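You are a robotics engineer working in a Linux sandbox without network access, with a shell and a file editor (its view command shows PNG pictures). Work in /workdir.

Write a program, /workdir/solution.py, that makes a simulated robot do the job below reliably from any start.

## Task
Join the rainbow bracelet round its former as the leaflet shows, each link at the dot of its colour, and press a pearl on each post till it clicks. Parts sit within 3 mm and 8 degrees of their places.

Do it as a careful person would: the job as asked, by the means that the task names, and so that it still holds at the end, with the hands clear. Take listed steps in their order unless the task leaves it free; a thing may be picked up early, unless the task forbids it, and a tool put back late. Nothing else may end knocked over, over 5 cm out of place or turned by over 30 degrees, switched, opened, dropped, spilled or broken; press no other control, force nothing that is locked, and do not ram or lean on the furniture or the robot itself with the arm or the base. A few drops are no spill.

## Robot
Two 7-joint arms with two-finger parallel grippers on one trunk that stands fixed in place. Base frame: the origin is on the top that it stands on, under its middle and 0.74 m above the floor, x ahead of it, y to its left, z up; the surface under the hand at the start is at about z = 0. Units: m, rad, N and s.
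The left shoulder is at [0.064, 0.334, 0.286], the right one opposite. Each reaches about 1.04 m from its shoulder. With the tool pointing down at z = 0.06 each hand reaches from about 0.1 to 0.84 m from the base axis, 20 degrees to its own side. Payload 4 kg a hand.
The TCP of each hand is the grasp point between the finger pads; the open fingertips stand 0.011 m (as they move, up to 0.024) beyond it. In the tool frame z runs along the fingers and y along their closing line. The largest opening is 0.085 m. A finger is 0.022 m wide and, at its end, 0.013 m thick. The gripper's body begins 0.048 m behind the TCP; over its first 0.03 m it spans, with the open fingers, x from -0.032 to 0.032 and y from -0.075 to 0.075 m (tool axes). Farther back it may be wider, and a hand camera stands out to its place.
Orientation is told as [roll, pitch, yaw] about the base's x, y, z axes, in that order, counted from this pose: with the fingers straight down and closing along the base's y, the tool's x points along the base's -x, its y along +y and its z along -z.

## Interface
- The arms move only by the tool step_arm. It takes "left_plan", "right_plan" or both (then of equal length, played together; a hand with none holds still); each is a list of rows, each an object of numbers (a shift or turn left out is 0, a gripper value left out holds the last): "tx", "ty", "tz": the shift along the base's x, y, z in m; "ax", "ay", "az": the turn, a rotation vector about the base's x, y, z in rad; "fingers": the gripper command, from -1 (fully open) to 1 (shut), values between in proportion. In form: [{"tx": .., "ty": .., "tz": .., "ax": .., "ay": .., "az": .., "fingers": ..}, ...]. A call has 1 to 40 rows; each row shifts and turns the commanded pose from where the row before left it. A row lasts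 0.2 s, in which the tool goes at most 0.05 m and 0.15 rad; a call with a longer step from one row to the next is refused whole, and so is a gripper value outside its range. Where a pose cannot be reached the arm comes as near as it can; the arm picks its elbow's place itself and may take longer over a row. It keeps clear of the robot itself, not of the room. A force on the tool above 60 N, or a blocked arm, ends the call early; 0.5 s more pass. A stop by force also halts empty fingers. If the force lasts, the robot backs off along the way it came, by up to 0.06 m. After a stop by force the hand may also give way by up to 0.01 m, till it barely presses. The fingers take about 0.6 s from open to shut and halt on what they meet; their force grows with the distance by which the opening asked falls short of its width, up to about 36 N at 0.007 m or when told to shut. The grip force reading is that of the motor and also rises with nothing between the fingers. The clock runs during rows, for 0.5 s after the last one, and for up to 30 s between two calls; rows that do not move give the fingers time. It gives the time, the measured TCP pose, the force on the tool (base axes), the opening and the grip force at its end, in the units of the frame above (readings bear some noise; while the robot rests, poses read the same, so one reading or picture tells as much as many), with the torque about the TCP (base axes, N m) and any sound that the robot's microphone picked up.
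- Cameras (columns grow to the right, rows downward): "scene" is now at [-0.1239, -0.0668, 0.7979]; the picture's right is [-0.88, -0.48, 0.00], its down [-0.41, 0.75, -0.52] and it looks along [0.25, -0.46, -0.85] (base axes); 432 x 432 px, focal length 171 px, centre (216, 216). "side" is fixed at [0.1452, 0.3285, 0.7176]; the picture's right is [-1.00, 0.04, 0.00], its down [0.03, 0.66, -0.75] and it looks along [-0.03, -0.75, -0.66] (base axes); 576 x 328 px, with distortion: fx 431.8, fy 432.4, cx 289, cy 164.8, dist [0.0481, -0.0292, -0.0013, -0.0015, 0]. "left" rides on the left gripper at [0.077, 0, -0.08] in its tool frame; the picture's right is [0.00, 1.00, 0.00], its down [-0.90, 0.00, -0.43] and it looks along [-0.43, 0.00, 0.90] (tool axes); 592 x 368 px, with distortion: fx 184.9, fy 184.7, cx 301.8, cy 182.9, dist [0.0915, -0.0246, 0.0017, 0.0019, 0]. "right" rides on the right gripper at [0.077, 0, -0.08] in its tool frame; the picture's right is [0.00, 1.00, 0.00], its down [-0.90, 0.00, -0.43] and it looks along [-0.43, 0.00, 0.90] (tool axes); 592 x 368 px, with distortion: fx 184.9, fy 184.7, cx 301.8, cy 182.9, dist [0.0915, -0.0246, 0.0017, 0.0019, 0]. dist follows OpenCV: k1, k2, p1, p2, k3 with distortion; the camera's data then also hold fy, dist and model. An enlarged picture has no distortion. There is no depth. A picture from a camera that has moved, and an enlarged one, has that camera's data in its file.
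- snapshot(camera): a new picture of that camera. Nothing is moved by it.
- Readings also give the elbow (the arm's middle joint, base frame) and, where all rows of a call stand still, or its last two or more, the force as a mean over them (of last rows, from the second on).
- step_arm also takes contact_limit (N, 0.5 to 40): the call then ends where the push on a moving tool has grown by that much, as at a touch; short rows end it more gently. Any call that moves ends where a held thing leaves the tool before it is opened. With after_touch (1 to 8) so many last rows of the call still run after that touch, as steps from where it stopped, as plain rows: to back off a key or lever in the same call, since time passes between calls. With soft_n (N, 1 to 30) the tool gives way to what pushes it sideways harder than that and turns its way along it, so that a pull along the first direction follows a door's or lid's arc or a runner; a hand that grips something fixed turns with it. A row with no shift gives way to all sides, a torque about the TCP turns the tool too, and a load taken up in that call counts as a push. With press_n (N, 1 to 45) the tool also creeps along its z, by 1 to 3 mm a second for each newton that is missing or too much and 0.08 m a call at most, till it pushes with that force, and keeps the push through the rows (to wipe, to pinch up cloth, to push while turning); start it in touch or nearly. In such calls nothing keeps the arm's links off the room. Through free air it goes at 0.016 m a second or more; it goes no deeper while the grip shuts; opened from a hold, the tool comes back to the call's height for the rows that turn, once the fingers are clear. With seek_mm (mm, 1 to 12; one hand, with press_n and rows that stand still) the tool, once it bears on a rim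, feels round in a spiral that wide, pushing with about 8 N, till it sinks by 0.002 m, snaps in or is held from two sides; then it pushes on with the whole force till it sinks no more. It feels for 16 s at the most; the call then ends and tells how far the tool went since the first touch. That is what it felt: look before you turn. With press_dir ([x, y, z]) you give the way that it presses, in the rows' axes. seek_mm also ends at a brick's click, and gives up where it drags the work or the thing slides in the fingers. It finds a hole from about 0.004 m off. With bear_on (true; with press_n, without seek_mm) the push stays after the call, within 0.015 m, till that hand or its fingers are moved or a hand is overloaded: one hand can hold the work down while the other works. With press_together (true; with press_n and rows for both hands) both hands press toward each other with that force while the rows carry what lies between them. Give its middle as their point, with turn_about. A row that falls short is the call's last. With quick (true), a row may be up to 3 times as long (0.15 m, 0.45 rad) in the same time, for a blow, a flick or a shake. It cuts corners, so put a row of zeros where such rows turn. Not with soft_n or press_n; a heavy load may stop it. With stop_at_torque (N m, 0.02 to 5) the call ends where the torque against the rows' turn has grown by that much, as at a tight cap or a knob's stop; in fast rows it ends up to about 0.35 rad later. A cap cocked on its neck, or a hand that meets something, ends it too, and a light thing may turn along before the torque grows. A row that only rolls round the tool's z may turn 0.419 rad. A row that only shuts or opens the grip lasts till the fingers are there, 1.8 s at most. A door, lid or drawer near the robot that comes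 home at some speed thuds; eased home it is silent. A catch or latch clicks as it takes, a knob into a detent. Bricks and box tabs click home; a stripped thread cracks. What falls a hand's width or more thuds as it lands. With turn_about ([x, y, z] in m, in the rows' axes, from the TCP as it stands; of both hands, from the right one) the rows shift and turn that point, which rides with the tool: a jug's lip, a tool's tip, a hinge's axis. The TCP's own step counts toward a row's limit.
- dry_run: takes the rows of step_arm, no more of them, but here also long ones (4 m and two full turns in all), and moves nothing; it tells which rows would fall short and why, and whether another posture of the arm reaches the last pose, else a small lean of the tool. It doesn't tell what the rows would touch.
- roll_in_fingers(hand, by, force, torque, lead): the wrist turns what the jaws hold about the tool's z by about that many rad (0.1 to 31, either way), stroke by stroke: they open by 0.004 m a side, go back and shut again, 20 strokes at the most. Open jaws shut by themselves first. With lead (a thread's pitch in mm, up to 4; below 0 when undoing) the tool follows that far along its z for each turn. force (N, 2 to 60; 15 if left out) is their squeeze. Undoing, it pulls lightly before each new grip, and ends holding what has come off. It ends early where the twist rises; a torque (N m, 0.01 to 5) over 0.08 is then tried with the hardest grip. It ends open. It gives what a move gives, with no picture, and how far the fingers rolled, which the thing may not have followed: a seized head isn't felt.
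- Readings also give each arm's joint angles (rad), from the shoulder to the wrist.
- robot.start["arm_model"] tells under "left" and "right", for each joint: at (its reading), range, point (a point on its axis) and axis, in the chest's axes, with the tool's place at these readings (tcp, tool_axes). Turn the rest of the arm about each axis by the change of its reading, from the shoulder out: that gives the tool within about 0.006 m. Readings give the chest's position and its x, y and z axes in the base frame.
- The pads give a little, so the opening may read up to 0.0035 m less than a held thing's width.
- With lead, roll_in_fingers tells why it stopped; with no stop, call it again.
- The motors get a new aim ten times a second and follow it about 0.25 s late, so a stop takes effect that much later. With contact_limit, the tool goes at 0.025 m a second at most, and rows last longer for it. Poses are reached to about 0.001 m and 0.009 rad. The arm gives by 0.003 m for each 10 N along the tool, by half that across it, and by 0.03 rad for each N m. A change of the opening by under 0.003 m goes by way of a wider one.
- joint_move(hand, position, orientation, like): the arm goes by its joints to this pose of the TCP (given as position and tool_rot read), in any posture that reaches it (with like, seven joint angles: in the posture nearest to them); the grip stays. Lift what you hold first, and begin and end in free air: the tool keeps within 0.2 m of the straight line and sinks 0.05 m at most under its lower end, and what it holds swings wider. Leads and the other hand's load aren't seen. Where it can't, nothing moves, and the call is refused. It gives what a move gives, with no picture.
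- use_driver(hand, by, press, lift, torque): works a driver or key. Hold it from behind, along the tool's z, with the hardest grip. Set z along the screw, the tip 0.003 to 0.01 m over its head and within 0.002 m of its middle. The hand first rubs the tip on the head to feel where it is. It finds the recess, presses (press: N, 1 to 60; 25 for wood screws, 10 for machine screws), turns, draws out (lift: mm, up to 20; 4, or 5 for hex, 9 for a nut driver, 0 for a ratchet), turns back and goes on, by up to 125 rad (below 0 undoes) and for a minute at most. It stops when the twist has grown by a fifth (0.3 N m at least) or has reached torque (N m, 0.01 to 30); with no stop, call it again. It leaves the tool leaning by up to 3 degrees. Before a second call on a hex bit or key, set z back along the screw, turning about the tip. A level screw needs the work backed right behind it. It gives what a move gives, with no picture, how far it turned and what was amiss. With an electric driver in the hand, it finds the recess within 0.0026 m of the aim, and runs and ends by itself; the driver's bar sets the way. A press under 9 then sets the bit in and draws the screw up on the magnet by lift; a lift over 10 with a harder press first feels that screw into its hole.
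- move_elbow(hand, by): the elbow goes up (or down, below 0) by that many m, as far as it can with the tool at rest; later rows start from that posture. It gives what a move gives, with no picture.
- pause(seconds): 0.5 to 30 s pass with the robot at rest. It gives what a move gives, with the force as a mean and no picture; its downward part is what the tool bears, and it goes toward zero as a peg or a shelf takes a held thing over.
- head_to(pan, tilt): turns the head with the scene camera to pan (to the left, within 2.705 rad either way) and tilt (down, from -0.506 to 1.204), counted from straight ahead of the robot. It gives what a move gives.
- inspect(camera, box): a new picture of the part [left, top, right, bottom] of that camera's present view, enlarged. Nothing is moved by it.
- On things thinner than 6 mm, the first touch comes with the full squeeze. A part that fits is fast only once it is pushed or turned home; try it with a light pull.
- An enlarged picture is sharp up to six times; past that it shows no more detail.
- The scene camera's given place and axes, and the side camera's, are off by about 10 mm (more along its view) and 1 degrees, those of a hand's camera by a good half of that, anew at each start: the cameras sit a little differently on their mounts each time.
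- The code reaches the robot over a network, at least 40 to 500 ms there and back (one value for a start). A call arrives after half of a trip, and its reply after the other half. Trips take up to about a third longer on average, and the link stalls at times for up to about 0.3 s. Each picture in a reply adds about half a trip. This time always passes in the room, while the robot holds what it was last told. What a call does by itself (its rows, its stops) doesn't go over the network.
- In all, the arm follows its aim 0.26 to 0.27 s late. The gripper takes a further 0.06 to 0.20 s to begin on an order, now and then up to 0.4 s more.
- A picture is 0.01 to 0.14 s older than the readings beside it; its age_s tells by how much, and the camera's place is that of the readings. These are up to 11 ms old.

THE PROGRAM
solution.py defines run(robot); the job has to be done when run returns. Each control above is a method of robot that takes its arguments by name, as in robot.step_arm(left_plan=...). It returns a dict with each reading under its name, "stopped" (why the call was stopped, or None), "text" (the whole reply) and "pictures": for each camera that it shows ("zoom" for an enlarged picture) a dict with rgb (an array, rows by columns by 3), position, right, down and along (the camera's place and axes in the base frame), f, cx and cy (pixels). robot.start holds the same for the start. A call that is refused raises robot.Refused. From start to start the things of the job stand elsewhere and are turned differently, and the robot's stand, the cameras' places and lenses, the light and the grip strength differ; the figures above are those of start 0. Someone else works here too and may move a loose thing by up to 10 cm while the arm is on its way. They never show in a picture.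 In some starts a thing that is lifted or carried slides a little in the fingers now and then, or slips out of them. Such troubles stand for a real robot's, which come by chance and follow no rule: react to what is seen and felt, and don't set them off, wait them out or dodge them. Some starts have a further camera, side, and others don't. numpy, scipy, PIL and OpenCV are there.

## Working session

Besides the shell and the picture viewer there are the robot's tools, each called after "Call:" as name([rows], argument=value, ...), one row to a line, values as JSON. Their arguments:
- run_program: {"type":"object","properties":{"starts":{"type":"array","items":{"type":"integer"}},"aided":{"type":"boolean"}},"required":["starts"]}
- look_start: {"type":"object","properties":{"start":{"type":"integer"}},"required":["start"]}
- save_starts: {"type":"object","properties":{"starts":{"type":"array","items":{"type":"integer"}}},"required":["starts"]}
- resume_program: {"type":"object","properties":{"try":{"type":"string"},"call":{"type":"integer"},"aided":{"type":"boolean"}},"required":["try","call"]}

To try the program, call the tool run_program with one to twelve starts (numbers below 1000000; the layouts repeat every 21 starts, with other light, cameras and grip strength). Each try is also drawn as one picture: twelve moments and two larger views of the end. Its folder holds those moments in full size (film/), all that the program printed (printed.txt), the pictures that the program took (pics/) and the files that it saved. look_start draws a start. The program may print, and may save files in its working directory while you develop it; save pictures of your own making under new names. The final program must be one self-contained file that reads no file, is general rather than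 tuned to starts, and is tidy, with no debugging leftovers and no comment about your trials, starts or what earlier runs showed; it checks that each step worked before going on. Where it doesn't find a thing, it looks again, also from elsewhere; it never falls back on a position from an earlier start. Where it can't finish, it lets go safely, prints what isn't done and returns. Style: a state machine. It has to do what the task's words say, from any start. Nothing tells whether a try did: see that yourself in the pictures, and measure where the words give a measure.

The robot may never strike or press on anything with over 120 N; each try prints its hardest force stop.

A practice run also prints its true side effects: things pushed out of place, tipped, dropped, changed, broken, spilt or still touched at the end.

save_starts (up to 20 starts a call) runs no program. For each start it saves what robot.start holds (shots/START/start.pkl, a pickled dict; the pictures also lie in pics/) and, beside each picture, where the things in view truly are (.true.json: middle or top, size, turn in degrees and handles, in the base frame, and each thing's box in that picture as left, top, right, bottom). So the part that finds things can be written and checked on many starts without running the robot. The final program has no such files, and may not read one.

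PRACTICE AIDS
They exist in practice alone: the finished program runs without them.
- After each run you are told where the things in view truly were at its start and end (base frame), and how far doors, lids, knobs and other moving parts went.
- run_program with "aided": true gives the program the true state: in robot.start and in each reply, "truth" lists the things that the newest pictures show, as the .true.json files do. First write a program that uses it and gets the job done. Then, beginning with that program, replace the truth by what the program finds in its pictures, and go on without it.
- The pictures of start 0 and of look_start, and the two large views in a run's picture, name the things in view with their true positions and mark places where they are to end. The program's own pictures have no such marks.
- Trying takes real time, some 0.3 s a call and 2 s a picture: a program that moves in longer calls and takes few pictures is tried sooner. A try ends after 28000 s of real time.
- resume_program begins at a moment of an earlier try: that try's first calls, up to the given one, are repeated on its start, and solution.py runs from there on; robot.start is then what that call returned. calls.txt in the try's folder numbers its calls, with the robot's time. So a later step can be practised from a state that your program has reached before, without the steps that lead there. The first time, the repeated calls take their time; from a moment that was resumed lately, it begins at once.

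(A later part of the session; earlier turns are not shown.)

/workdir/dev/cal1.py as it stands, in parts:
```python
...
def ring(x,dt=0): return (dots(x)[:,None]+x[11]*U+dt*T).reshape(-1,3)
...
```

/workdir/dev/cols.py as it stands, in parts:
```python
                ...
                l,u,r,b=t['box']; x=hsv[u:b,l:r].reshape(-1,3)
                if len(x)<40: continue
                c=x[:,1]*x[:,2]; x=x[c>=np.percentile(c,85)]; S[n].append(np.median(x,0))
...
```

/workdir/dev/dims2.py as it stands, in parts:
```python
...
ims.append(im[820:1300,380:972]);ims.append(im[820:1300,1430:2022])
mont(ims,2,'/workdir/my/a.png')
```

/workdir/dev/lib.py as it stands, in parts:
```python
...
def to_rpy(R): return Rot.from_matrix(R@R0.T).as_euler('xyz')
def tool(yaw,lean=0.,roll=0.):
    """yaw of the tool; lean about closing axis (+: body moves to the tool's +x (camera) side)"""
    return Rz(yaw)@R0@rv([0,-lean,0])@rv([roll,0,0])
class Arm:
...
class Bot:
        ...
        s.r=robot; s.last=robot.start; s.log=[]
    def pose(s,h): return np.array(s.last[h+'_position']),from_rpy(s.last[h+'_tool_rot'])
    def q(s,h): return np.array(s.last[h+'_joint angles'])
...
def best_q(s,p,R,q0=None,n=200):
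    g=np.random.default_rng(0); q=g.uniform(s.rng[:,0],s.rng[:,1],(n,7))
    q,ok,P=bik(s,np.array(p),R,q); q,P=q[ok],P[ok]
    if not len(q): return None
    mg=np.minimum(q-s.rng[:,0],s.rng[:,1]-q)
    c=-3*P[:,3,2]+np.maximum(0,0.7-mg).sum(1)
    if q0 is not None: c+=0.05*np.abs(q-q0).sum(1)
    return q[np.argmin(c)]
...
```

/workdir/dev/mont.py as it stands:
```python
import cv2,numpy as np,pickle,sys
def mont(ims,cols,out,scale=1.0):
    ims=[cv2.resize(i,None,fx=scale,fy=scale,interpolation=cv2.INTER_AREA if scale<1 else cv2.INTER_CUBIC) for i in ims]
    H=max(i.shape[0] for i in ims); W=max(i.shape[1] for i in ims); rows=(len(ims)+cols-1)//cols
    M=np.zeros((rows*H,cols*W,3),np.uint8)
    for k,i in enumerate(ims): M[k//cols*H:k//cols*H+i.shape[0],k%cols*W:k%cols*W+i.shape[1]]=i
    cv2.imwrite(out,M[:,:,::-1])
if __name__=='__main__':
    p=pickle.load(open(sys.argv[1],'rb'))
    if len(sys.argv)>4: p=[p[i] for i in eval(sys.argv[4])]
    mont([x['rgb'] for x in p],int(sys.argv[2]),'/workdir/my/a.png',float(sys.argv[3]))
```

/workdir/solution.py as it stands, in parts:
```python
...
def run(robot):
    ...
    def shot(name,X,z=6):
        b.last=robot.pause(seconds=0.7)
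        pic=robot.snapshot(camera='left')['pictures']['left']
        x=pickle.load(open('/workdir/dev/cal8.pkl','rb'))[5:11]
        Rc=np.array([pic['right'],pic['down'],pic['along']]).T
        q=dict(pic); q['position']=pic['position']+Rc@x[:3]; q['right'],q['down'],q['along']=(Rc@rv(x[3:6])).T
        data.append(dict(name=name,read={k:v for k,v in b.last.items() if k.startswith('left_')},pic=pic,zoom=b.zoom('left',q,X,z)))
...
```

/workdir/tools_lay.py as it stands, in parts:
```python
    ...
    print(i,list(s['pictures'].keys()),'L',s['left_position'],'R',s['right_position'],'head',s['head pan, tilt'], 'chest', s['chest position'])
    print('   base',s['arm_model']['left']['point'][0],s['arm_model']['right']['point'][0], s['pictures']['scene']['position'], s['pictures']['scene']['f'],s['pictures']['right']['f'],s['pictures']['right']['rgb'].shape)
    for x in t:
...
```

```bash
cd /workdir/dev; sed -i "s/if len(x)<40: continue/if len(x)<40 or l<0 or u<0 or r>hsv.shape[1] or b>hsv.shape[0]: continue/" cols.py; python3 cols.py 2>&1 | tail -12
```

```text
orange 44 [17. 18. 20. 22. 23.] [0.38 0.52 0.68 0.8  0.86] [0.64 0.75 0.89 0.96 0.99]
yellow 55 [40. 46. 48. 51. 55.] [0.26 0.53 0.64 0.74 0.78] [0.57 0.71 0.84 0.96 1.  ]
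green 51 [103. 122. 129. 132. 137.] [0.14 0.26 0.5  0.59 0.65] [0.37 0.43 0.55 0.7  0.88]
blue 66 [222. 224. 225. 228. 233.] [0.27 0.47 0.64 0.69 0.74] [0.43 0.49 0.63 0.76 0.9 ]
purple 73 [255. 263. 267. 274. 286.] [0.17 0.38 0.52 0.58 0.63] [0.44 0.51 0.62 0.72 0.82]
table 289 [179. 189. 200. 207. 211.] [0.03 0.07 0.13 0.17 0.26] [0.45 0.51 0.64 0.75 0.82]
wood 31 [22. 28. 31. 33. 34.] [0.4  0.41 0.48 0.52 0.54] [0.46 0.53 0.61 0.78 0.83]
floor 27 [27. 30. 39. 44. 94.] [0.08 0.13 0.16 0.22 0.24] [0.4  0.43 0.61 0.73 0.83]
pearl 153 [28. 30. 40. 60. 75.] [0.02 0.03 0.08 0.14 0.18] [0.64 0.73 0.84 0.95 1.  ]
felt 153 [ 16.  24.  60. 210. 226.] [0.02 0.03 0.05 0.11 0.18] [0.15 0.18 0.24 0.31 0.43]
```

```bash
cd /workdir; mkdir -p dev/src; cat > dev/src/10_base.py <<'E'
"""Builds the rainbow bracelet on its former and caps each post with a pearl.

The job is a state machine (class Job). One hand does the work, the other is parked. The hand's
camera is calibrated on the former's dots. Every part is located by fitting its shape to the
edges in enlarged pictures: before the pick, again in the fingers, and once more where it was put.
"""
import itertools
from collections import namedtuple

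import cv2
import numpy as np
from scipy.optimize import least_squares
from scipy.spatial.transform import Rotation

MM = 0.001
DEG = np.pi / 180
UP = np.array([0.0, 0.0, 1.0])

# The kit. Seen from above, the colours run clockwise round the former.
RING_COLOURS = ("red", "orange", "yellow", "green", "blue", "purple")
POST_COLOURS = ("red", "yellow", "blue")
LEAFLET_ORDER = ("blue", "yellow", "orange", "green", "purple")
RING_RADIUS = 36 * MM
CHORD_RADIUS = RING_RADIUS * np.cos(30 * DEG)
DOT_RING, DOT_RADIUS = 52 * MM, 5.5 * MM
DISC_RADIUS, DISC_HEIGHT = 66 * MM, 12.3 * MM
BOSS_RADIUS, BOSS_HEIGHT = 27.5 * MM, 6 * MM
PIN_HEIGHT = 3 * MM
LINK_HALF_WIDTH, LINK_HEIGHT, TAB_HEIGHT, BODY_ANGLE = 5.95 * MM, 20.7 * MM, 10.5 * MM, 18 * DEG
POST_RADIUS, POST_TIP_RADIUS, POST_HEIGHT, HOLE_RADIUS = 2.5 * MM, 1.5 * MM, 29 * MM, 3 * MM
PEARL_RADIUS, PEARL_HEIGHT = 6.55 * MM, 11.2 * MM
FELT_HEIGHT = 5 * MM

# Colour: first hue, last hue (degrees), least saturation.
HUES = {"red": (340, 9, 0.42), "orange": (10, 25, 0.56), "yellow": (39, 62, 0.40), "green": (95, 165, 0.27),
        "blue": (216, 242, 0.36), "purple": (248, 300, 0.26), "wood": (20, 40, 0.32)}


# ---------------------------------------------------------------- poses (4 x 4 matrices)

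def rotation(vector):
    return Rotation.from_rotvec(vector).as_matrix()


def pose(position=(0, 0, 0), axes=np.eye(3)):
    matrix = np.eye(4)
    matrix[:3, :3], matrix[:3, 3] = axes, position
    return matrix


def shift(x=0.0, y=0.0, z=0.0):
    return pose((x, y, z))


def turn(x=0.0, y=0.0, z=0.0):
    return pose(axes=rotation([x, y, z]))


def inverse(matrix):
    return pose(-matrix[:3, :3].T @ matrix[:3, 3], matrix[:3, :3].T)


def apply(matrix, points):
    return np.asarray(points) @ matrix[:3, :3].T + matrix[:3, 3]


def difference(start, end):
    """The shift and the rotation vector that lead from one pose to another, in base axes."""
    return end[:3, 3] - start[:3, 3], Rotation.from_matrix(end[:3, :3] @ start[:3, :3].T).as_rotvec()


def interpolate(start, end, length, angle):
    """Poses after start up to end, at most that length and angle apart."""
    move, spin = difference(start, end)
    count = int(max(1, np.ceil(norm(move) / length), np.ceil(norm(spin) / angle)))
    return [pose(start[:3, 3] + move * k / count, rotation(spin * k / count) @ start[:3, :3])
            for k in range(1, count + 1)]


def norm(vectors):
    return np.linalg.norm(vectors, axis=-1)


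def unit(vectors):
    return vectors / (norm(vectors)[..., None] + 1e-12)


def polar(radius, angle, z=0.0):
    radius, angle, z = np.broadcast_arrays(radius, angle, z)
    return np.stack([radius * np.cos(angle), radius * np.sin(angle), z], -1)


def bearing(vector):
    return np.arctan2(vector[1], vector[0])


def wrap(angle):
    return (angle + np.pi) % (2 * np.pi) - np.pi


def tilt(matrix):
    return np.arccos(np.clip(matrix[2, 2], -1, 1))


def prism_distance(flat, z, bottom, top):
    """Signed distance to an upright prism, given the signed distance to its ground plan."""
    tall = np.maximum(bottom - z, z - top)
    return np.hypot(np.maximum(flat, 0), np.maximum(tall, 0)) + np.minimum(np.maximum(flat, tall), 0)


def cylinder_distance(points, centre, radius, bottom, top):
    return prism_distance(norm(points[..., :2] - centre[:2]) - radius, points[..., 2], bottom, top)


def capsule_distance(points, start, end, radius):
    along = np.clip((points - start) @ (end - start) / ((end - start) @ (end - start)), 0, 1)
    return norm(points - start - along[..., None] * (end - start)) - radius


# ---------------------------------------------------------------- shapes of the parts

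class LinkShape:
    """An arc of the ring. Origin: at its foot, midway between its posts or holes; x points outward."""

    middle = np.array([2.4 * MM, 0, LINK_HEIGHT / 2])
    arc_centre = np.array([-CHORD_RADIUS, 0, 0])
    joints = np.array([[0, -RING_RADIUS / 2, 0], [0, RING_RADIUS / 2, 0]])

    def __init__(self, has_posts):
        self.has_posts = has_posts
        self.tab = (0.0, TAB_HEIGHT) if has_posts else (TAB_HEIGHT, LINK_HEIGHT)
        self.radii = (RING_RADIUS - LINK_HALF_WIDTH, RING_RADIUS + LINK_HALF_WIDTH)
        self.fixed_curves = self._fixed_curves()
        self.pieces = self._convex_pieces()
        self.corners = np.concatenate(self.pieces)

    def _on_arc(self, radius, angle, z):
        return self.arc_centre + polar(radius, angle, z)

    def _fixed_curves(self):
        curves = [self._on_arc(radius, np.linspace(-BODY_ANGLE, BODY_ANGLE, 15), z)
                  for radius in self.radii for z in (0, LINK_HEIGHT)]
        step_end = LINK_HEIGHT if self.has_posts else 0.0
        for side, joint in zip((-1, 1), self.joints):
            for z in self.tab:
                curves += [self._on_arc(radius, side * np.linspace(BODY_ANGLE, 30 * DEG, 7), z) for radius in self.radii]
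                curves.append(joint + polar(LINK_HALF_WIDTH, side * np.linspace(30, 210, 17) * DEG, z))
            curves += [self._on_arc(np.linspace(*self.radii, 9), side * BODY_ANGLE, z) for z in (step_end, TAB_HEIGHT)]
            curves += [self._on_arc(radius, side * BODY_ANGLE, np.linspace(step_end, TAB_HEIGHT, 9)) for radius in self.radii]
            if not self.has_posts:
                curves += [joint + polar(HOLE_RADIUS, np.linspace(0, 2 * np.pi, 21), z) for z in self.tab]
        return curves

    def _convex_pieces(self):
        def sector(first, last, heights):
            return np.array([self._on_arc(r, a, z) for r in self.radii for a in (first, last) for z in heights])

        cuts = np.linspace(-BODY_ANGLE, BODY_ANGLE, 4)
        pieces = [sector(a, b, (0, LINK_HEIGHT)) for a, b in zip(cuts, cuts[1:])]
        for side, joint in zip((-1, 1), self.joints):
            end = [joint + polar(LINK_HALF_WIDTH, side * np.linspace(30, 210, 7) * DEG, z) for z in self.tab]
            pieces.append(np.concatenate([sector(side * BODY_ANGLE, side * 30 * DEG, self.tab)] + end))
            if self.has_posts:
                pieces.append(np.concatenate([joint + polar(POST_RADIUS, np.arange(8) * 45 * DEG, z)
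                                              for z in (TAB_HEIGHT, POST_HEIGHT)]))
        return pieces

    @property
    def coloured_pieces(self):
        return [piece for piece in self.pieces if piece[:, 2].max() <= LINK_HEIGHT]

    def distance(self, points):
        x, y, z = points[..., 0], np.abs(points[..., 1]), points[..., 2]
        radius, angle = np.hypot(x + CHORD_RADIUS, y), np.arctan2(y, x + CHORD_RADIUS)
        band, from_joint = np.abs(radius - RING_RADIUS) - LINK_HALF_WIDTH, np.hypot(x, y - RING_RADIUS / 2)
        tabs = prism_distance(np.where(angle < 30 * DEG, band, from_joint - LINK_HALF_WIDTH), z, *self.tab)
        body = prism_distance(np.maximum(band, (angle - BODY_ANGLE) * radius), z, 0, LINK_HEIGHT)
        if self.has_posts:
            return np.minimum(np.minimum(tabs, body), prism_distance(from_joint - POST_RADIUS, z, 0, POST_HEIGHT - MM))
        return np.maximum(np.minimum(tabs, body), HOLE_RADIUS - from_joint)

    def contour(self, eye):
        """The edges seen from eye: points, tangents, and which of them border on the link's colour."""
        curves, steel = list(self.fixed_curves), []
        for joint in self.joints:
            heading, reach = bearing(eye - joint), max(norm((eye - joint)[:2]), 7 * MM)
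            for side in (-1, 1):
                graze = heading + side * np.arccos(LINK_HALF_WIDTH / reach)
                if wrap(graze * np.sign(joint[1]) - 120 * DEG) ** 2 < (90 * DEG) ** 2:
                    curves.append(joint + polar(LINK_HALF_WIDTH, graze, np.linspace(*self.tab, 9)))
                if self.has_posts:
                    graze = heading + side * np.arccos(POST_RADIUS / reach)
                    steel.append(joint + polar(POST_RADIUS, graze, np.linspace(TAB_HEIGHT, POST_HEIGHT - MM, 13)))
            if self.has_posts:
                steel.append(joint + polar(POST_TIP_RADIUS, np.linspace(0, 2 * np.pi, 11), POST_HEIGHT))
        points = np.concatenate([(c[1:] + c[:-1]) / 2 for c in curves + steel])
        tangents = unit(np.concatenate([c[1:] - c[:-1] for c in curves + steel]))
        coloured = np.arange(len(points)) < sum(len(c) - 1 for c in curves)
        sight = points[:, None] + unit(eye - points)[:, None] * (np.geomspace(0.6, 50, 24) * MM)[:, None]
        seen = self.distance(sight).min(1) > -0.15 * MM
        return points[seen], tangents[seen], coloured[seen]


class PearlShape:
    """A rounded barrel with its hole below. Origin: the middle of its foot."""

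    middle = np.array([0, 0, PEARL_HEIGHT / 2])
    profile = np.array([[4.6, 0], [5.5, 0.7], [6.1, 1.6], [6.45, 3], [6.55, 5], [6.5, 7], [6.3, 8.1], [5.85, 9.1],
                        [5.1, 10], [4.2, 10.6], [2.5, 11.05], [0, 11.2]]) * MM

    def __init__(self):
        self.corners = np.concatenate([polar(r, np.arange(12) * 30 * DEG, z) for r, z in self.profile])

    def distance(self, points):
        rounding = 2.5 * MM
        return cylinder_distance(points, np.zeros(2), PEARL_RADIUS - rounding, rounding, PEARL_HEIGHT - rounding) - rounding

    def contour(self, eye):
        sight = unit(eye - self.middle)
        across = unit(np.cross(sight, UP + [1e-3, 0, 0]))
        angles = np.arange(60)[:, None] * 6 * DEG
        normals = np.cos(angles) * across + np.sin(angles) * np.cross(sight, across)
        support = np.stack([norm(normals[:, :2]), normals[:, 2]], 1) @ self.profile.T
        radius, z = self.profile[support.argmax(1)].T
        points = polar(radius, np.arctan2(normals[:, 1], normals[:, 0]), z)
        return points, np.cross(normals, sight), np.zeros(len(points), bool)


POST_LINK, HOLE_LINK, PEARL = LinkShape(True), LinkShape(False), PearlShape()


def shape_of(kind):
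    return PEARL if kind == "pearl" else POST_LINK if kind in POST_COLOURS else HOLE_LINK


def dot_places(former):
    return apply(former, polar(DOT_RING, -60 * DEG * np.arange(6)))


def seat_of(former, colour):
    return former @ turn(z=-60 * DEG * RING_COLOURS.index(colour)) @ shift(x=CHORD_RADIUS)
E
cat > dev/src/20_vision.py <<'E'


# ---------------------------------------------------------------- pictures

class View:
    """A picture with its camera. The mount (shift, rotation vector) corrects the camera's told pose."""

    def __init__(self, picture, mount=np.zeros(6)):
        self.rgb = np.ascontiguousarray(picture["rgb"])
        self.height, self.width = self.rgb.shape[:2]
        left, _, right = np.linalg.svd(np.array([picture["right"], picture["down"], picture["along"]]).T)
        self.told = pose(picture["position"], left @ right)
        self.focal = np.array([picture["f"], picture.get("fy") or picture["f"]])
        self.centre = np.array([picture["cx"], picture["cy"]]) - 0.5
        self.distortion = np.zeros(5) if picture.get("dist") is None else np.array(picture["dist"], float)
        self._hsv = self._gradients = None
        self.remount(mount)

    def remount(self, mount):
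        self.camera = self.told @ pose(mount[:3], rotation(mount[3:]))
        self.eye = self.camera[:3, 3]

    def project(self, points):
        """Pixels of points; those behind the camera land far outside the picture."""
        local = (np.asarray(points) - self.eye) @ self.camera[:3, :3]
        ahead = local[..., 2] > 0.3 * norm(local)
        depth = np.where(ahead, local[..., 2], 1.0)
        x, y = local[..., 0] / depth, local[..., 1] / depth
        if self.distortion.any():
            k1, k2, p1, p2, k3 = self.distortion
            r2 = x * x + y * y
            ahead = ahead & (r2 < 4.0)
            gain = 1 + r2 * (k1 + r2 * (k2 + r2 * k3))
            x, y = x * gain + 2 * p1 * x * y + p2 * (r2 + 2 * x * x), y * gain + p1 * (r2 + 2 * y * y) + 2 * p2 * x * y
        return np.where(ahead[..., None], np.stack([x, y], -1) * self.focal + self.centre, -1e4)

    def rays(self, pixels):
        flat = (np.asarray(pixels, float).reshape(-1, 1, 2) - self.centre) / self.focal
        flat = cv2.undistortPoints(flat, np.eye(3), self.distortion).reshape(np.shape(pixels))
        return unit(np.concatenate([flat, np.ones_like(flat[..., :1])], -1)) @ self.camera[:3, :3].T

    def on_plane(self, pixels, z):
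        rays = self.rays(pixels)
        return self.eye + rays * ((z - self.eye[2]) / np.minimum(rays[..., 2], -0.02))[..., None]

    def pixels_per_metre(self, point):
        return self.focal[0] / max((point - self.eye) @ self.camera[:3, 2], 0.02)

    def contains(self, pixels, border=2):
        return ((pixels >= border) & (pixels < np.array([self.width, self.height]) - 1 - border)).all(-1)

    @staticmethod
    def sample(image, pixels):
        pixels = np.asarray(pixels, np.float32)
        if pixels.ndim == 2:
            return View.sample(image, pixels[None])[0]
        return cv2.remap(image, pixels[..., 0], pixels[..., 1], cv2.INTER_LINEAR)

    @property
    def hsv(self):
        if self._hsv is None:
            self._hsv = cv2.cvtColor(cv2.GaussianBlur(self.rgb.astype(np.float32) / 255, (0, 0), 0.6), cv2.COLOR_RGB2HSV)
        return self._hsv

    def mask(self, colour):
        first, last, saturation = HUES[colour]
        hue, sat, value = cv2.split(self.hsv)
        return (((hue - first) % 360 <= (last - first) % 360) & (sat > saturation) & (sat * value > 0.06)).astype(np.uint8)

    def edges(self, pixels, normals, reach):
        """Along each normal: the offsets tried, and the strength (0 to 1) of a like-directed edge at each."""
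        if self._gradients is None:
            image = cv2.GaussianBlur(np.log(self.rgb.astype(np.float32) + 40), (0, 0), 1.0)
            self._gradients = [cv2.Sobel(image, cv2.CV_32F, dx, 1 - dx, scale=1 / 8) for dx in (1, 0)]
        step = 0.5
        offsets = np.arange(-np.ceil(reach / step) - 1, np.ceil(reach / step) + 2) * step
        places = pixels[:, None] + normals[:, None] * offsets[:, None]
        gx, gy = (cv2.remap(g, *places.astype(np.float32).transpose(2, 0, 1), cv2.INTER_CUBIC) for g in self._gradients)
        nx, ny = normals.T[:, :, None, None]
        across, along = norm(gx * nx + gy * ny), norm(gy * nx - gx * ny)
        before, here, after = across[:, :-2], across[:, 1:-1], across[:, 2:]
        peak = (here > before) & (here >= after)
        fine = np.where(peak, 0.5 * (before - after) / np.minimum(before - 2 * here + after, -1e-9), 0)
        aligned = (here ** 2 / (here ** 2 + along[:, 1:-1] ** 2 + 1e-12)) ** 3
        return offsets[1:-1] + step * fine, peak * aligned * here ** 2 / (here ** 2 + 0.045 ** 2), places[:, 1:-1]


def match_edges(view, points, tangents, spread, allowed=None):
    """For model edge points: their pixels, normals, the offset to the nearest edge seen, and its weight."""
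    pixels = view.project(points)
    direction = view.project(points + 0.1 * MM * tangents) - pixels
    normals = unit(direction[:, ::-1] * [1, -1])
    offsets, strength, places = view.edges(pixels, normals, 2.5 * spread)
    if allowed is not None:
        strength = strength * allowed(places)
    likelihood = strength * np.exp(-0.5 * (offsets / spread) ** 2)
    total = likelihood.sum(1)
    sharp = likelihood ** 2
    usable = view.contains(pixels) & (norm(direction) > 0.02 * MM * view.pixels_per_metre(points.mean(0)))
    return pixels, normals, (sharp * offsets).sum(1) / (sharp.sum(1) + 1e-12), usable * total / (total + 0.25), usable


Fit = namedtuple("Fit", "pose score")


def fit_shape(views, kind, start, freedom, spreads=(1.5, 1.0, 0.7, 0.5, 0.35, 0.25, 0.18, 0.18), hidden=None, axes=None):
    """Fit a part's edges to the pictures.

    freedom: how far the part may be from start, as three shifts and three turns along axes (base axes
    if left out). hidden(points, eye) tells which points something else covers. The score is the share
    of the part's edges that are seen where the fitted pose puts them.
    """
    shape, current, axes = shape_of(kind), start.copy(), np.eye(3) if axes is None else axes
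    stiffness = np.diag(1 / np.asarray(freedom, float)) @ np.kron(np.eye(2), axes.T)
    nearby = [None if kind == "pearl" else cv2.dilate(view.mask(kind), np.ones((7, 7), np.uint8)).astype(np.float32)
              for view in views]
    score = 0.0
    for spread in spreads:
        outlines = []
        for view in views:
            points, tangents, coloured = shape.contour(apply(inverse(current), view.eye))
            keep = np.ones(len(points), bool) if hidden is None else ~hidden(apply(current, points), view.eye)
            outlines.append((points[keep], tangents[keep], coloured[keep]))
        for _ in range(2):
            middle = apply(current, shape.middle)
            drift = np.r_[middle - apply(start, shape.middle), difference(start, current)[1]]
            rows, wanted, found, sought = [stiffness], [-stiffness @ drift], 0.0, 0
            for view, near, (points, tangents, coloured) in zip(views, nearby, outlines):
                if len(points) < 6:
                    continue
                points = apply(current, points)
                width = max(spread * MM * view.pixels_per_metre(middle), 0.9)
                allowed = None if near is None else (
                    lambda places: np.where(coloured[:, None], 0.15 + 0.85 * View.sample(near, places), 1.0))
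                pixels, normals, offsets, weights, usable = match_edges(view, points, tangents @ current[:3, :3].T, width, allowed)
                slope = np.stack([((view.project(points + 0.1 * MM * axis) - pixels) * normals).sum(1)
                                  for axis in np.eye(3)], 1) / (0.1 * MM)
                scale = np.sqrt(weights) / (1.5 * width)
                rows.append(np.hstack([slope, np.cross(points - middle, slope)]) * scale[:, None])
                wanted.append(offsets * scale)
                found, sought = found + weights.sum() / 0.8, sought + usable.sum()
            step = np.linalg.lstsq(np.vstack(rows), np.concatenate(wanted), rcond=None)[0]
            current = shift(*(middle + step[:3])) @ turn(*step[3:]) @ shift(*-middle) @ current
            score = found / max(sought, 20)
    return Fit(current, score)


def silhouette(view, pieces, part_pose):
    image = np.zeros((view.height, view.width), np.uint8)
    pixels = np.round(view.project(apply(part_pose, np.concatenate(pieces))) * 4).astype(np.int32)
    for corners in np.split(pixels, np.cumsum([len(piece) for piece in pieces])[:-1]):
        cv2.fillConvexPoly(image, cv2.convexHull(corners), 1, shift=2)
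    return image


def blobs(mask, least=3):
    """Connected patches of a mask: centre, area and the patch's own mask."""
    count, labels, stats, centres = cv2.connectedComponentsWithStats(mask)
    return [(centres[k], stats[k, cv2.CC_STAT_AREA], labels == k) for k in range(1, count)
            if stats[k, cv2.CC_STAT_AREA] >= least]


def plane_area(view, pixel, z):
    """The area of the level plane z that one pixel covers."""
    a, b, c = view.on_plane(pixel + np.array([[0, 0], [1, 0], [0, 1]]), z)
    return norm(np.cross(b - a, c - a))


# ---------------------------------------------------------------- the former

def find_former(view, z=DISC_HEIGHT):
    """The former's pose from its coloured dots, with the pixels of those seen; None if it isn't seen."""
    spots = []
    for index, colour in enumerate(RING_COLOURS):
        for centre, area, _ in blobs(view.mask(colour), 6):
            if 0.4 < area * plane_area(view, centre, z) / (np.pi * DOT_RADIUS ** 2) < 1.7:
                spots.append((index, centre, view.on_plane(centre, z)))
    wood, best, best_count = view.mask("wood").astype(np.float32), None, 2
    model = dot_places(np.eye(4))
    for (i, _, a), (j, _, b) in itertools.combinations(spots, 2):
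        if i == j or abs(norm(b - a) / norm(model[j] - model[i]) - 1) > 0.15:
            continue
        guess = turn(z=bearing(b - a) - bearing(model[j] - model[i]))
        guess[:3, 3] = (a + b) / 2 - apply(guess, (model[i] + model[j]) / 2)
        places = dot_places(guess)
        seen = {k: centre for k, centre, place in spots if norm(place - places[k]) < 7 * MM}
        face = apply(guess, polar(DOT_RING, (30 + 60 * np.arange(6)) * DEG + 12 * DEG))
        if len(seen) > best_count and View.sample(wood, view.project(np.vstack([face, guess[:3, 3]]))).mean() > 0.4:
            best, best_count = (guess, seen), len(seen)
    return best


def calibrate(sightings, former):
    """The camera's mount and the former's pose from (view, dots seen) pairs, and the misfit in pixels."""
    def unpack(x):
        for view, _ in sightings:
            view.remount(x[:6])
        return pose(x[6:9], rotation([0, 0, x[9]]))

    def prior(x):
        return 0.3 * np.r_[x[:3] / (6 * MM), x[3:6] / (0.7 * DEG), (x[8] - DISC_HEIGHT) / (3 * MM)]

    def centre_misfit(x):
        places = dot_places(unpack(x))
        return np.concatenate([view.project(places[k]) - pixel for view, dots in sightings for k, pixel in dots.items()] + [prior(x)])

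    def rim_misfit(x, targets):
        points = apply(unpack(x), rims)
        return np.concatenate([((view.project(points) - pixels) * normals).sum(1) * weights
                               for (view, _), (pixels, normals, weights) in zip(sightings, targets)] + [prior(x)])

    angles = np.arange(24) * 15 * DEG
    rims = (dot_places(np.eye(4))[:, None] + polar(DOT_RADIUS, angles)).reshape(-1, 3)
    tangents = np.tile(polar(1.0, angles + 90 * DEG), (6, 1))
    x = np.r_[np.zeros(6), former[:3, 3], bearing(former[:3, 0])]
    x = least_squares(centre_misfit, x, loss="soft_l1", f_scale=0.5, x_scale=0.01).x
    for spread in (2.0, 1.2):
        former, targets = unpack(x), []
        for view, dots in sightings:
            pixels, normals, offsets, weights, _ = match_edges(view, apply(former, rims), tangents @ former[:3, :3].T, spread)
            targets.append((pixels + normals * offsets[:, None], normals, (weights > 0.4) & np.repeat([k in dots for k in range(6)], 24)))
        solution = least_squares(rim_misfit, x, args=(targets,), loss="cauchy", f_scale=0.4, x_scale=0.01)
        x = solution.x
    return x[:6], unpack(x), np.median(np.abs(solution.fun[solution.fun != 0]))
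E
cat > dev/build.py <<'E'
import glob,sys
src=''.join(open(f).read() for f in sorted(glob.glob('/workdir/dev/src/*.py')))
open('/workdir/dev/core.py','w').write(src)
if 'final' in sys.argv: open('/workdir/solution.py','w').write(src)
E
cat > dev/viz.py <<'E'
from core import *
from mont import mont
def draw(view,kind,T,hidden=None,im=None,col=(0,255,0)):
    im=view.rgb.copy() if im is None else im
    P=apply(T,shape_of(kind).contour(apply(inverse(T),view.eye))[0])
    if hidden is not None: P=P[~hidden(P,view.eye)]
    for u in view.project(P): cv2.circle(im,(int(u[0]*16),int(u[1]*16)),12,col,-1,cv2.LINE_AA,4)
    return im
def show(T): return np.round(T[:3,3]*1e3,2).tolist(),np.round(Rotation.from_matrix(T[:3,:3]).as_euler('xyz',degrees=True),1).tolist()
E
cat > dev/t1.py <<'E'
import pickle,time,lib
from viz import *
D=pickle.load(open('/workdir/runs/010_start8/cal.pkl','rb'))
for sel in (range(1,15),(1,3,5,12,14),(2,4,6,8,9),(6,7,8,10,13)):
    t=time.time(); S=[]
    for i in sel:
        v=View(D[i]['zoom']); f=find_former(v); S.append((v,f[1]))
    m,F,e=calibrate(S,f[0]); print([len(s[1]) for s in S],np.round(m*1e3,2),show(F),round(e,2),round(time.time()-t,1))
    if len(sel)>10: M,FF=m,F
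pickle.dump((M,FF),open('cal8b.pkl','wb'))
g=np.random.default_rng(0); seat=seat_of(FF,'red')
for i in range(1,15):
    t=time.time(); v=View(D[i]['red'],M); f=fit_shape([v],'red',seat@shift(*g.normal(0,1*MM,3))@turn(*g.normal(0,2*DEG,3)),[3*MM]*3+[5*DEG]*3)
    print(show(inverse(seat)@f.pose),round(f.score,2),round(time.time()-t,2))
E
cd dev; python3 build.py; python3 t1.py
```

```text
[6, 6, 5, 6, 5, 5, 5, 5, 5, 5, 5, 5, 6, 6] [  0.7   -3.38   7.68 -12.13   6.24   0.55] ([429.86, 50.53, 12.65], [0.0, 0.0, 180.0]) 0.27 2.5
[6, 5, 5, 5, 6] [  0.44  -3.3    7.81 -11.13   8.19  -1.56] ([429.82, 50.6, 12.48], [0.0, 0.0, -179.9]) 0.26 1.0
[6, 6, 5, 5, 5] [  0.62  -3.31   7.59 -12.08   6.51  -0.4 ] ([429.88, 50.51, 12.73], [0.0, 0.0, -179.9]) 0.23 1.1
[5, 5, 5, 5, 6] [  0.31  -3.42   7.75 -12.53   7.6   -0.28] ([429.74, 50.56, 12.65], [0.0, 0.0, -179.9]) 0.3 1.0
([-0.33, 0.11, -0.55], [-0.3, -0.1, 0.1]) 0.71 0.19
([-0.7, 0.07, -0.64], [0.2, 0.6, -0.1]) 0.82 0.21
([0.04, 0.19, -0.21], [0.0, -0.1, 0.0]) 0.9 0.21
([0.04, -0.02, -0.27], [-0.2, -0.1, 0.0]) 0.72 0.18
([0.09, 0.09, -0.64], [-0.3, -0.2, -0.0]) 0.79 0.19
([0.13, 0.06, -0.28], [0.2, -0.4, 0.1]) 0.89 0.21
([0.19, -0.16, -0.3], [-0.3, -0.5, -0.0]) 0.7 0.19
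([0.6, 0.53, -0.73], [-0.3, -0.2, 0.3]) 0.73 0.19
([0.01, 0.06, -0.39], [0.0, -0.6, 0.0]) 0.89 0.2
([1.25, 0.13, -0.21], [0.2, -3.4, -0.8]) 0.6 0.19
([0.64, 0.02, -0.34], [0.1, -0.8, -0.1]) 0.61 0.22
([0.01, 0.02, -0.15], [-0.1, -0.4, -0.0]) 0.9 0.21
([0.07, 0.55, 0.2], [1.0, 0.1, 0.1]) 0.76 0.19
([0.16, -0.61, -0.5], [0.3, -0.1, 0.1]) 0.77 0.22
```

```bash
cd /workdir
cat > dev/src/30_hand.py <<'E'


# ---------------------------------------------------------------- the hand

FULL_OPENING = 85.3 * MM
PAD_HALF_WIDTH, PAD_LENGTH, FINGER_THICKNESS = 11 * MM, 37.5 * MM, 13 * MM
TOOL_DOWN = np.diag([-1.0, 1.0, -1.0])
CAMERA_ON_TOOL = pose((77 * MM, 0, -80.3 * MM), np.array([[0, 1, 0], [-0.9025, 0, -0.4307], [-0.4307, 0, 0.9025]]).T)


def tip_reach(opening):
    """How far the fingertips stand beyond the TCP; their linkage swings them forward as they shut."""
    return 11 * MM + np.sqrt((57.5 * MM) ** 2 - (37 * MM - (FULL_OPENING - opening) / 2) ** 2) - 44 * MM


def tool_axes(yaw, lean=0.0):
    """The tool pointing down, then leant about its closing line; above 0 it leans to its camera's side."""
    return rotation([0, 0, yaw]) @ TOOL_DOWN @ rotation([0, -lean, 0])


def finger_cover(tool, opening):
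    """A test of which points the fingers hide from an eye."""
    reach = tip_reach(opening)
    low = np.array([-PAD_HALF_WIDTH, opening / 2 + 0.3 * MM, reach - 60 * MM])
    high = np.array([PAD_HALF_WIDTH, opening / 2 + FINGER_THICKNESS, reach])

    def hidden(points, eye):
        points, eye = apply(inverse(tool), points), apply(inverse(tool), eye)
        covered = np.zeros(len(points), bool)
        for mirror in ([1, 1, 1], [1, -1, 1]):
            ray = (eye - points) * mirror + 1e-12
            a, b = (low - points * mirror) / ray, (high - points * mirror) / ray
            covered |= np.maximum(np.minimum(a, b).max(1), 0) < np.maximum(a, b).min(1)
        return covered

    return hidden


class Hand:
    """One arm with its gripper and camera. All hands share the dict of the latest readings."""

    def __init__(self, robot, side, readings):
        self.robot, self.side, self.readings = robot, side, readings
        self.mount = np.zeros(6)
        self.bias = np.zeros(3)
        self.lens = dict(robot.start["pictures"][side])

    def read(self, name):
        return np.array(self.readings[f"{self.side}_{name}"], float)

    @property
    def pose(self):
        axes = Rotation.from_euler("xyz", self.read("tool_rot")).as_matrix() @ TOOL_DOWN
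        return pose(self.read("position") + self.bias, axes)

    @property
    def joints(self):
        return self.read("joint angles")

    @property
    def opening(self):
        return float(self.read("opening"))

    def _note(self, reply):
        self.readings.update(reply)
        return reply

    def rows_through(self, poses, length, angle):
        rows, last = [], self.pose
        for goal in poses:
            for step in interpolate(last, goal, length, angle):
                rows.append(dict(zip(("tx", "ty", "tz", "ax", "ay", "az"), np.concatenate(difference(last, step)).tolist())))
                last = step
        return rows

    def play(self, rows, **options):
        for first in range(0, len(rows), 40):
            reply = self._note(self.robot.step_arm(**{f"{self.side}_plan": rows[first:first + 40]}, **options))
            if reply["stopped"]:
                break
        return reply

    def move(self, poses, length=30 * MM, angle=0.12, **options):
        return self.play(self.rows_through(poses, length, angle), **options)

    def rest(self, seconds=0.6):
        return self._note(self.robot.pause(seconds=seconds))

    def set_opening(self, opening):
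        command = float(np.clip(1 - 2 * opening / FULL_OPENING, -1, 1))
        return self.play([{"fingers": command}, {}])

    def told_view(self, tool):
        """The plain picture's camera as it is told with the tool at that pose."""
        camera = tool @ CAMERA_ON_TOOL
        return dict(self.lens, position=camera[:3, 3], right=camera[:3, 0], down=camera[:3, 1], along=camera[:3, 2])

    def look(self, point=None, span=0.0):
        """A picture; with a point, enlarged so that about span metres round it fit in its height."""
        if point is None:
            view = View(self.robot.snapshot(camera=self.side)["pictures"][self.side], self.mount)
        else:
            plain = View(self.told_view(self.pose), self.mount)
            size = np.array([plain.width, plain.height])
            half = size / 2 * np.clip(span * plain.pixels_per_metre(point) / plain.height, 1 / 6, 1)
            centre = np.clip(plain.project(point), half, size - half)
            box = np.round(np.r_[centre - half, centre + half]).astype(int).tolist()
            view = View(self.robot.inspect(camera=self.side, box=box)["pictures"]["zoom"], self.mount)
        view.tool = view.told @ inverse(CAMERA_ON_TOOL)
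        return view
E
cd dev; python3 build.py; cat > exp.py <<'E'
import sys,pickle; sys.path.insert(0,'/workdir/dev')
from viz import *
import lib
class X:
    def __init__(s,robot,start=8,side='left'):
        st=pickle.load(open(f'/workdir/shots/{start}/start.pkl','rb')); rd=dict(robot.start)
        robot.start=dict(robot.start); robot.start['pictures']=st['pictures']
        s.r=robot; s.h=Hand(robot,side,rd); s.h.mount,s.F=pickle.load(open('/workdir/dev/cal8b.pkl','rb')); s.arm=lib.Arm(st['arm_model'][side]); s.ims=[]; s.data=[]
    def jm(s,T):
        q=lib.best_q(s.arm,T[:3,3],T[:3,:3],s.h.joints)
        s.h._note(s.r.joint_move(hand=s.h.side,position=T[:3,3].tolist(),orientation=lib.to_rpy(T[:3,:3]).tolist(),like=q.tolist()))
    def err(s,T): d,w=difference(T,s.h.pose); return np.round(d*1e3,1).tolist(),np.round(w*1e3).tolist()
    def adjust(s,T,tol=0.3*MM,n=6):
        for i in range(n):
            s.h.play(s.h.rows_through([T],0.02,0.1)+[{},{}]); print('   adj',s.err(T))
            d,w=difference(T,s.h.pose)
            if norm(d[:2])<tol and abs(d[2])<2*tol and norm(w)<0.01: break
    def rep(s,tag,r=None):
        r=s.h.readings; print(tag,r[s.h.side+'_position'],r[s.h.side+'_ft_force'],'open',r[s.h.side+'_opening'],r[s.h.side+'_gripper_force'],'stop',r['stopped'],[l for l in r['text'].split('\n') if not l.startswith(('left_','right_','chest','head','time','left joints','right joints'))] if tag[0]=='!' else '')
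    def look(s,p,span):
        v=s.h.look(p,span); s.h.bias=s.h.bias+v.tool[:3,3]-s.h.pose[:3,3]; return v
    def done(s): 
        if s.ims: mont(s.ims,3,'/workdir/my/a.png')
        pickle.dump(s.data,open('data.pkl','wb'))
def grasp(yaw,lean,width,low,dx=0):
    """tool pose in part frame with the pad's lowest corner at x=dx, z=low"""
    R=tool_axes(yaw,lean); c=np.array([np.sign(lean)*PAD_HALF_WIDTH,0,tip_reach(width)])
    return pose(np.array([0,0,low])+dx*rotation([0,0,yaw])@[-1,0,0]-R@c,R)
E
cat > ../solution.py <<'E'
import sys; sys.path.insert(0,'/workdir/dev')
from exp import *
def run(robot):
    x=X(robot); h=x.h
    robot.step_arm(right_plan=[dict(ty=-0.04)]*8)
    T=pose([0.42,-0.07,0.12],tool_axes(-150*DEG)); x.jm(T); h.set_opening(0); h.rest(); x.look(T[:3,3],0.1); print('bias',h.bias)
    for k in range(8): h.play([dict(tx=0.00015,tz=-0.00015)]); x.rep('small')
    for lean in (0,30,45,-30):
        T=shift(0.42,-0.07,0)@grasp(-150*DEG,lean*DEG,0,0.0)
        h.move([shift(z=0.03)@T]); h.move([shift(z=0.006)@T]); h.rest()
        h.move([shift(z=-0.004)@T],length=0.5*MM,contact_limit=4); h.rest(1); x.rep('!touch'); print(lean,'corner z',x.err(T))
        h.move([shift(z=0.04)@T])
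    x.done()
E
```

```text
(no output)
```

Call:
run_program(starts=[8])

```text
start 8: the program ran to its end; ended at 77 s after 37 calls; force stops 0; side effects: none; picture: runs/012_start8/film.png
truly, at the start (base frame, m): bracelet link middle [0.457, 0.209, 0.011], turned 178.0 degrees; bracelet link middle [0.315, -0.125, 0.015], turned -179.0 degrees; bracelet link middle [0.401, -0.165, 0.011], turned 24.0 degrees; bracelet link middle [0.406, 0.191, 0.015], turned -137.0 degrees; bracelet link middle [0.423, 0.285, 0.011], turned -145.0 degrees; pearl cap middle [0.317, -0.039, 0.011], turned 91.0 degrees; pearl cap middle [0.316, 0.011, 0.011], turned 91.0 degrees; pearl cap middle [0.315, 0.061, 0.011], turned 91.0 degrees; pearl cap middle [0.314, 0.111, 0.011], turned 91.0 degrees; pearl cap middle [0.313, 0.161, 0.011], turned 91.0 degrees; pearl cap middle [0.312, 0.211, 0.011], turned 91.0 degrees; rainbow bracelet leaflet middle [0.169, -0.023, 0.133], turned 89.0 degrees; starter link middle [0.396, 0.05, 0.027], turned -180.0 degrees; felt pearl pad middle [0.315, 0.086, 0.003], turned 91.0 degrees
truly, at the end (base frame, m): bracelet link middle [0.457, 0.209, 0.011], turned 178.0 degrees; bracelet link middle [0.315, -0.125, 0.015], turned -179.0 degrees; bracelet link middle [0.401, -0.165, 0.011], turned 24.0 degrees; bracelet link middle [0.406, 0.191, 0.015], turned -137.0 degrees; bracelet link middle [0.423, 0.285, 0.011], turned -145.0 degrees; pearl cap middle [0.317, -0.039, 0.011], turned 91.0 degrees; pearl cap middle [0.316, 0.011, 0.011], turned 91.0 degrees; pearl cap middle [0.315, 0.061, 0.011], turned 91.0 degrees; pearl cap middle [0.314, 0.111, 0.011], turned 91.0 degrees; pearl cap middle [0.313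, 0.161, 0.011], turned 91.0 degrees; pearl cap middle [0.312, 0.211, 0.011], turned 91.0 degrees; starter link middle [0.396, 0.05, 0.027], turned -180.0 degrees; felt pearl pad middle [0.315, 0.086, 0.003], turned 91.0 degrees; rainbow bracelet leaflet middle [0.169, -0.023, 0.133], turned 89.0 degrees
bias [-9.86229053e-05  3.17713179e-04  2.07065382e-04]
small [0.4205, -0.0704, 0.1195] [-0.3, 0.4, 0.5] open 0.0 21.1 stop None 
small [0.4205, -0.0703, 0.1195] [0.5, -0.3, -0.2] open 0.0 21.3 stop None 
small [0.4205, -0.0703, 0.1195] [-0.2, -0.7, -0.1] open 0.0 21.7 stop None 
small [0.4205, -0.0703, 0.1195] [-0.2, 0.7, 0.3] open 0.0 20.4 stop None 
small [0.4205, -0.0703, 0.1195] [0.5, 0.3, 1.1] open 0.0 21.4 stop None 
small [0.4205, -0.0704, 0.1195] [0.3, -0.2, -0.3] open 0.0 20.6 stop None 
small [0.4205, -0.0704, 0.1195] [-0.8, -0.6, -0.4] open 0.0 21.3 stop None 
small [0.4215, -0.07, 0.1196] [0.0, 1.4, 0.2] open 0.0 20.5 stop None 
!touch [0.4207, -0.0701, 0.0242] [0.3, -0.3, -0.5] open 0.0 21.2 stop None []
0 corner z ([0.6, 0.2, 0.2], [2.0, -3.0, -0.0])
!touch [0.4224, -0.0706, 0.026] [-0.1, -0.7, 0.6] open 0.0 21.4 stop None []
30 corner z ([0.1, -1.6, -0.3], [5.0, 4.0, -6.0])
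!touch [0.4278, -0.0658, 0.0246] [0.4, 0.0, -0.2] open 0.0 21.1 stop None []
45 corner z ([-0.4, -0.2, -0.1], [4.0, 3.0, 0.0])
!touch [0.4172, -0.0716, 0.0263] [-0.7, -0.6, 0.5] open 0.0 20.8 stop None []
-30 corner z ([-0.7, 0.0, 0.0], [-2.0, 3.0, -4.0])
```

```bash
cd /workdir
cat >> dev/exp.py <<'E'
def locate(x,kind,c,yaw=None,z=0.0004):
    v=x.look(np.array(c),0.11); sh=shape_of(kind)
    B=sorted(blobs(v.mask(kind),200),key=lambda b:-b[1]); p=v.on_plane(B[0][0],0.012); best=None
    for a in np.arange(0,360,10)*DEG:
        T=pose([p[0],p[1],z],rotation([0,0,a]))@shift(x=-0.003); s=silhouette(v,sh.coloured_pieces,T); iou=(s&B[0][2]).sum()/(s|B[0][2]).sum()
        if best is None or iou>best[0]: best=(iou,T)
    f=fit_shape([v],kind,best[1],[5*MM,5*MM,0.2*MM,.002,.002,0.2]); print(kind,'iou',round(best[0],2),show(f.pose),round(f.score,2)); return f.pose,v
def inhand(x,kind,held,opening):
    h=x.h; T=h.pose@held; v=x.look(apply(T,shape_of(kind).middle),0.06 if kind!='pearl' else 0.02); T=v.tool@held; cov=finger_cover(v.tool,opening)
    f=fit_shape([v],kind,T,[1.5*MM,1*MM,1.5*MM,3*DEG,5*DEG,3*DEG],hidden=cov,axes=v.tool[:3,:3]); print(' in hand',show(inverse(T)@f.pose),round(f.score,2))
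    x.ims.append(draw(v,kind,f.pose,cov)); x.data.append((kind,v.rgb,v.told,v.focal,v.centre,opening,held)); return inverse(v.tool)@f.pose
def do_link(x,kind,c,gyaw,lean,width,low,dx,off=(0,0,0),stop_z=-0.002,ay=-150):
    h=x.h; h.set_opening(width+0.014)
    T=pose([c[0],c[1],0.11],tool_axes(ay*DEG,-10*DEG)); x.jm(T); h.rest()
    P,v=locate(x,kind,c); G=grasp(gyaw*DEG,lean*DEG,width,low,dx)
    x.jm(shift(z=0.06)@P@G); h.rest(); P,v=locate(x,kind,P[:3,3]); x.ims.append(draw(v,kind,P))
    h.move([P@G]); x.adjust(P@G,0.5*MM,3); h.set_opening(0); h.rest(); x.rep('!grip'); held=inverse(h.pose)@P
    h.move([shift(z=0.05)@P@G]); h.rest(); held=inhand(x,kind,held,h.opening)
    S=seat_of(x.F,kind)@shift(*off[:2],0)@turn(z=off[2]); up=0.003 if kind in POST_COLOURS else 0.0185
    h.move([shift(z=0.04)@S@inverse(held)]); h.move([shift(z=up+0.003)@S@inverse(held)]); h.rest(); held=inhand(x,kind,held,h.opening)
    x.adjust(shift(z=up+0.002)@S@inverse(held))
    r=h.move([shift(z=stop_z)@S@inverse(held)],length=0.7*MM,contact_limit=6); x.rep('!down'); print('  at',x.err(S@inverse(held))); h.rest(); x.rep('!rest'); print('  at',x.err(S@inverse(held)))
    inhand(x,kind,held,h.opening)
    h.set_opening(width+0.012); x.rep('!open'); h.move([shift(z=0.04)@h.pose]); h.rest()
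    S=seat_of(x.F,kind); v=x.look(S[:3,3]+[0,0,0.01],0.07); f=fit_shape([v],kind,S,[3*MM]*3+[5*DEG]*3); print('placed',show(inverse(S)@f.pose),round(f.score,2)); x.ims.append(draw(v,kind,f.pose))
    h.move([shift(z=0.08)@h.pose])
E
cat > solution.py <<'E'
import sys; sys.path.insert(0,'/workdir/dev')
from exp import *
def run(robot):
    x=X(robot); h=x.h
    robot.step_arm(right_plan=[dict(ty=-0.04)]*8)
    try:
        do_link(x,'blue',[0.43,0.175,0.01],0,-30,0.041,0.013,-0.006)
        do_link(x,'yellow',[0.315,-0.125,0.01],0,0,0.012,0.009,0.0,ay=0) if False else do_link(x,'yellow',[0.315,-0.125,0.01],90,0.01,0.012,0.009,0.011,ay=-90)
    finally: x.done()
E
```

```text
(no output)
```

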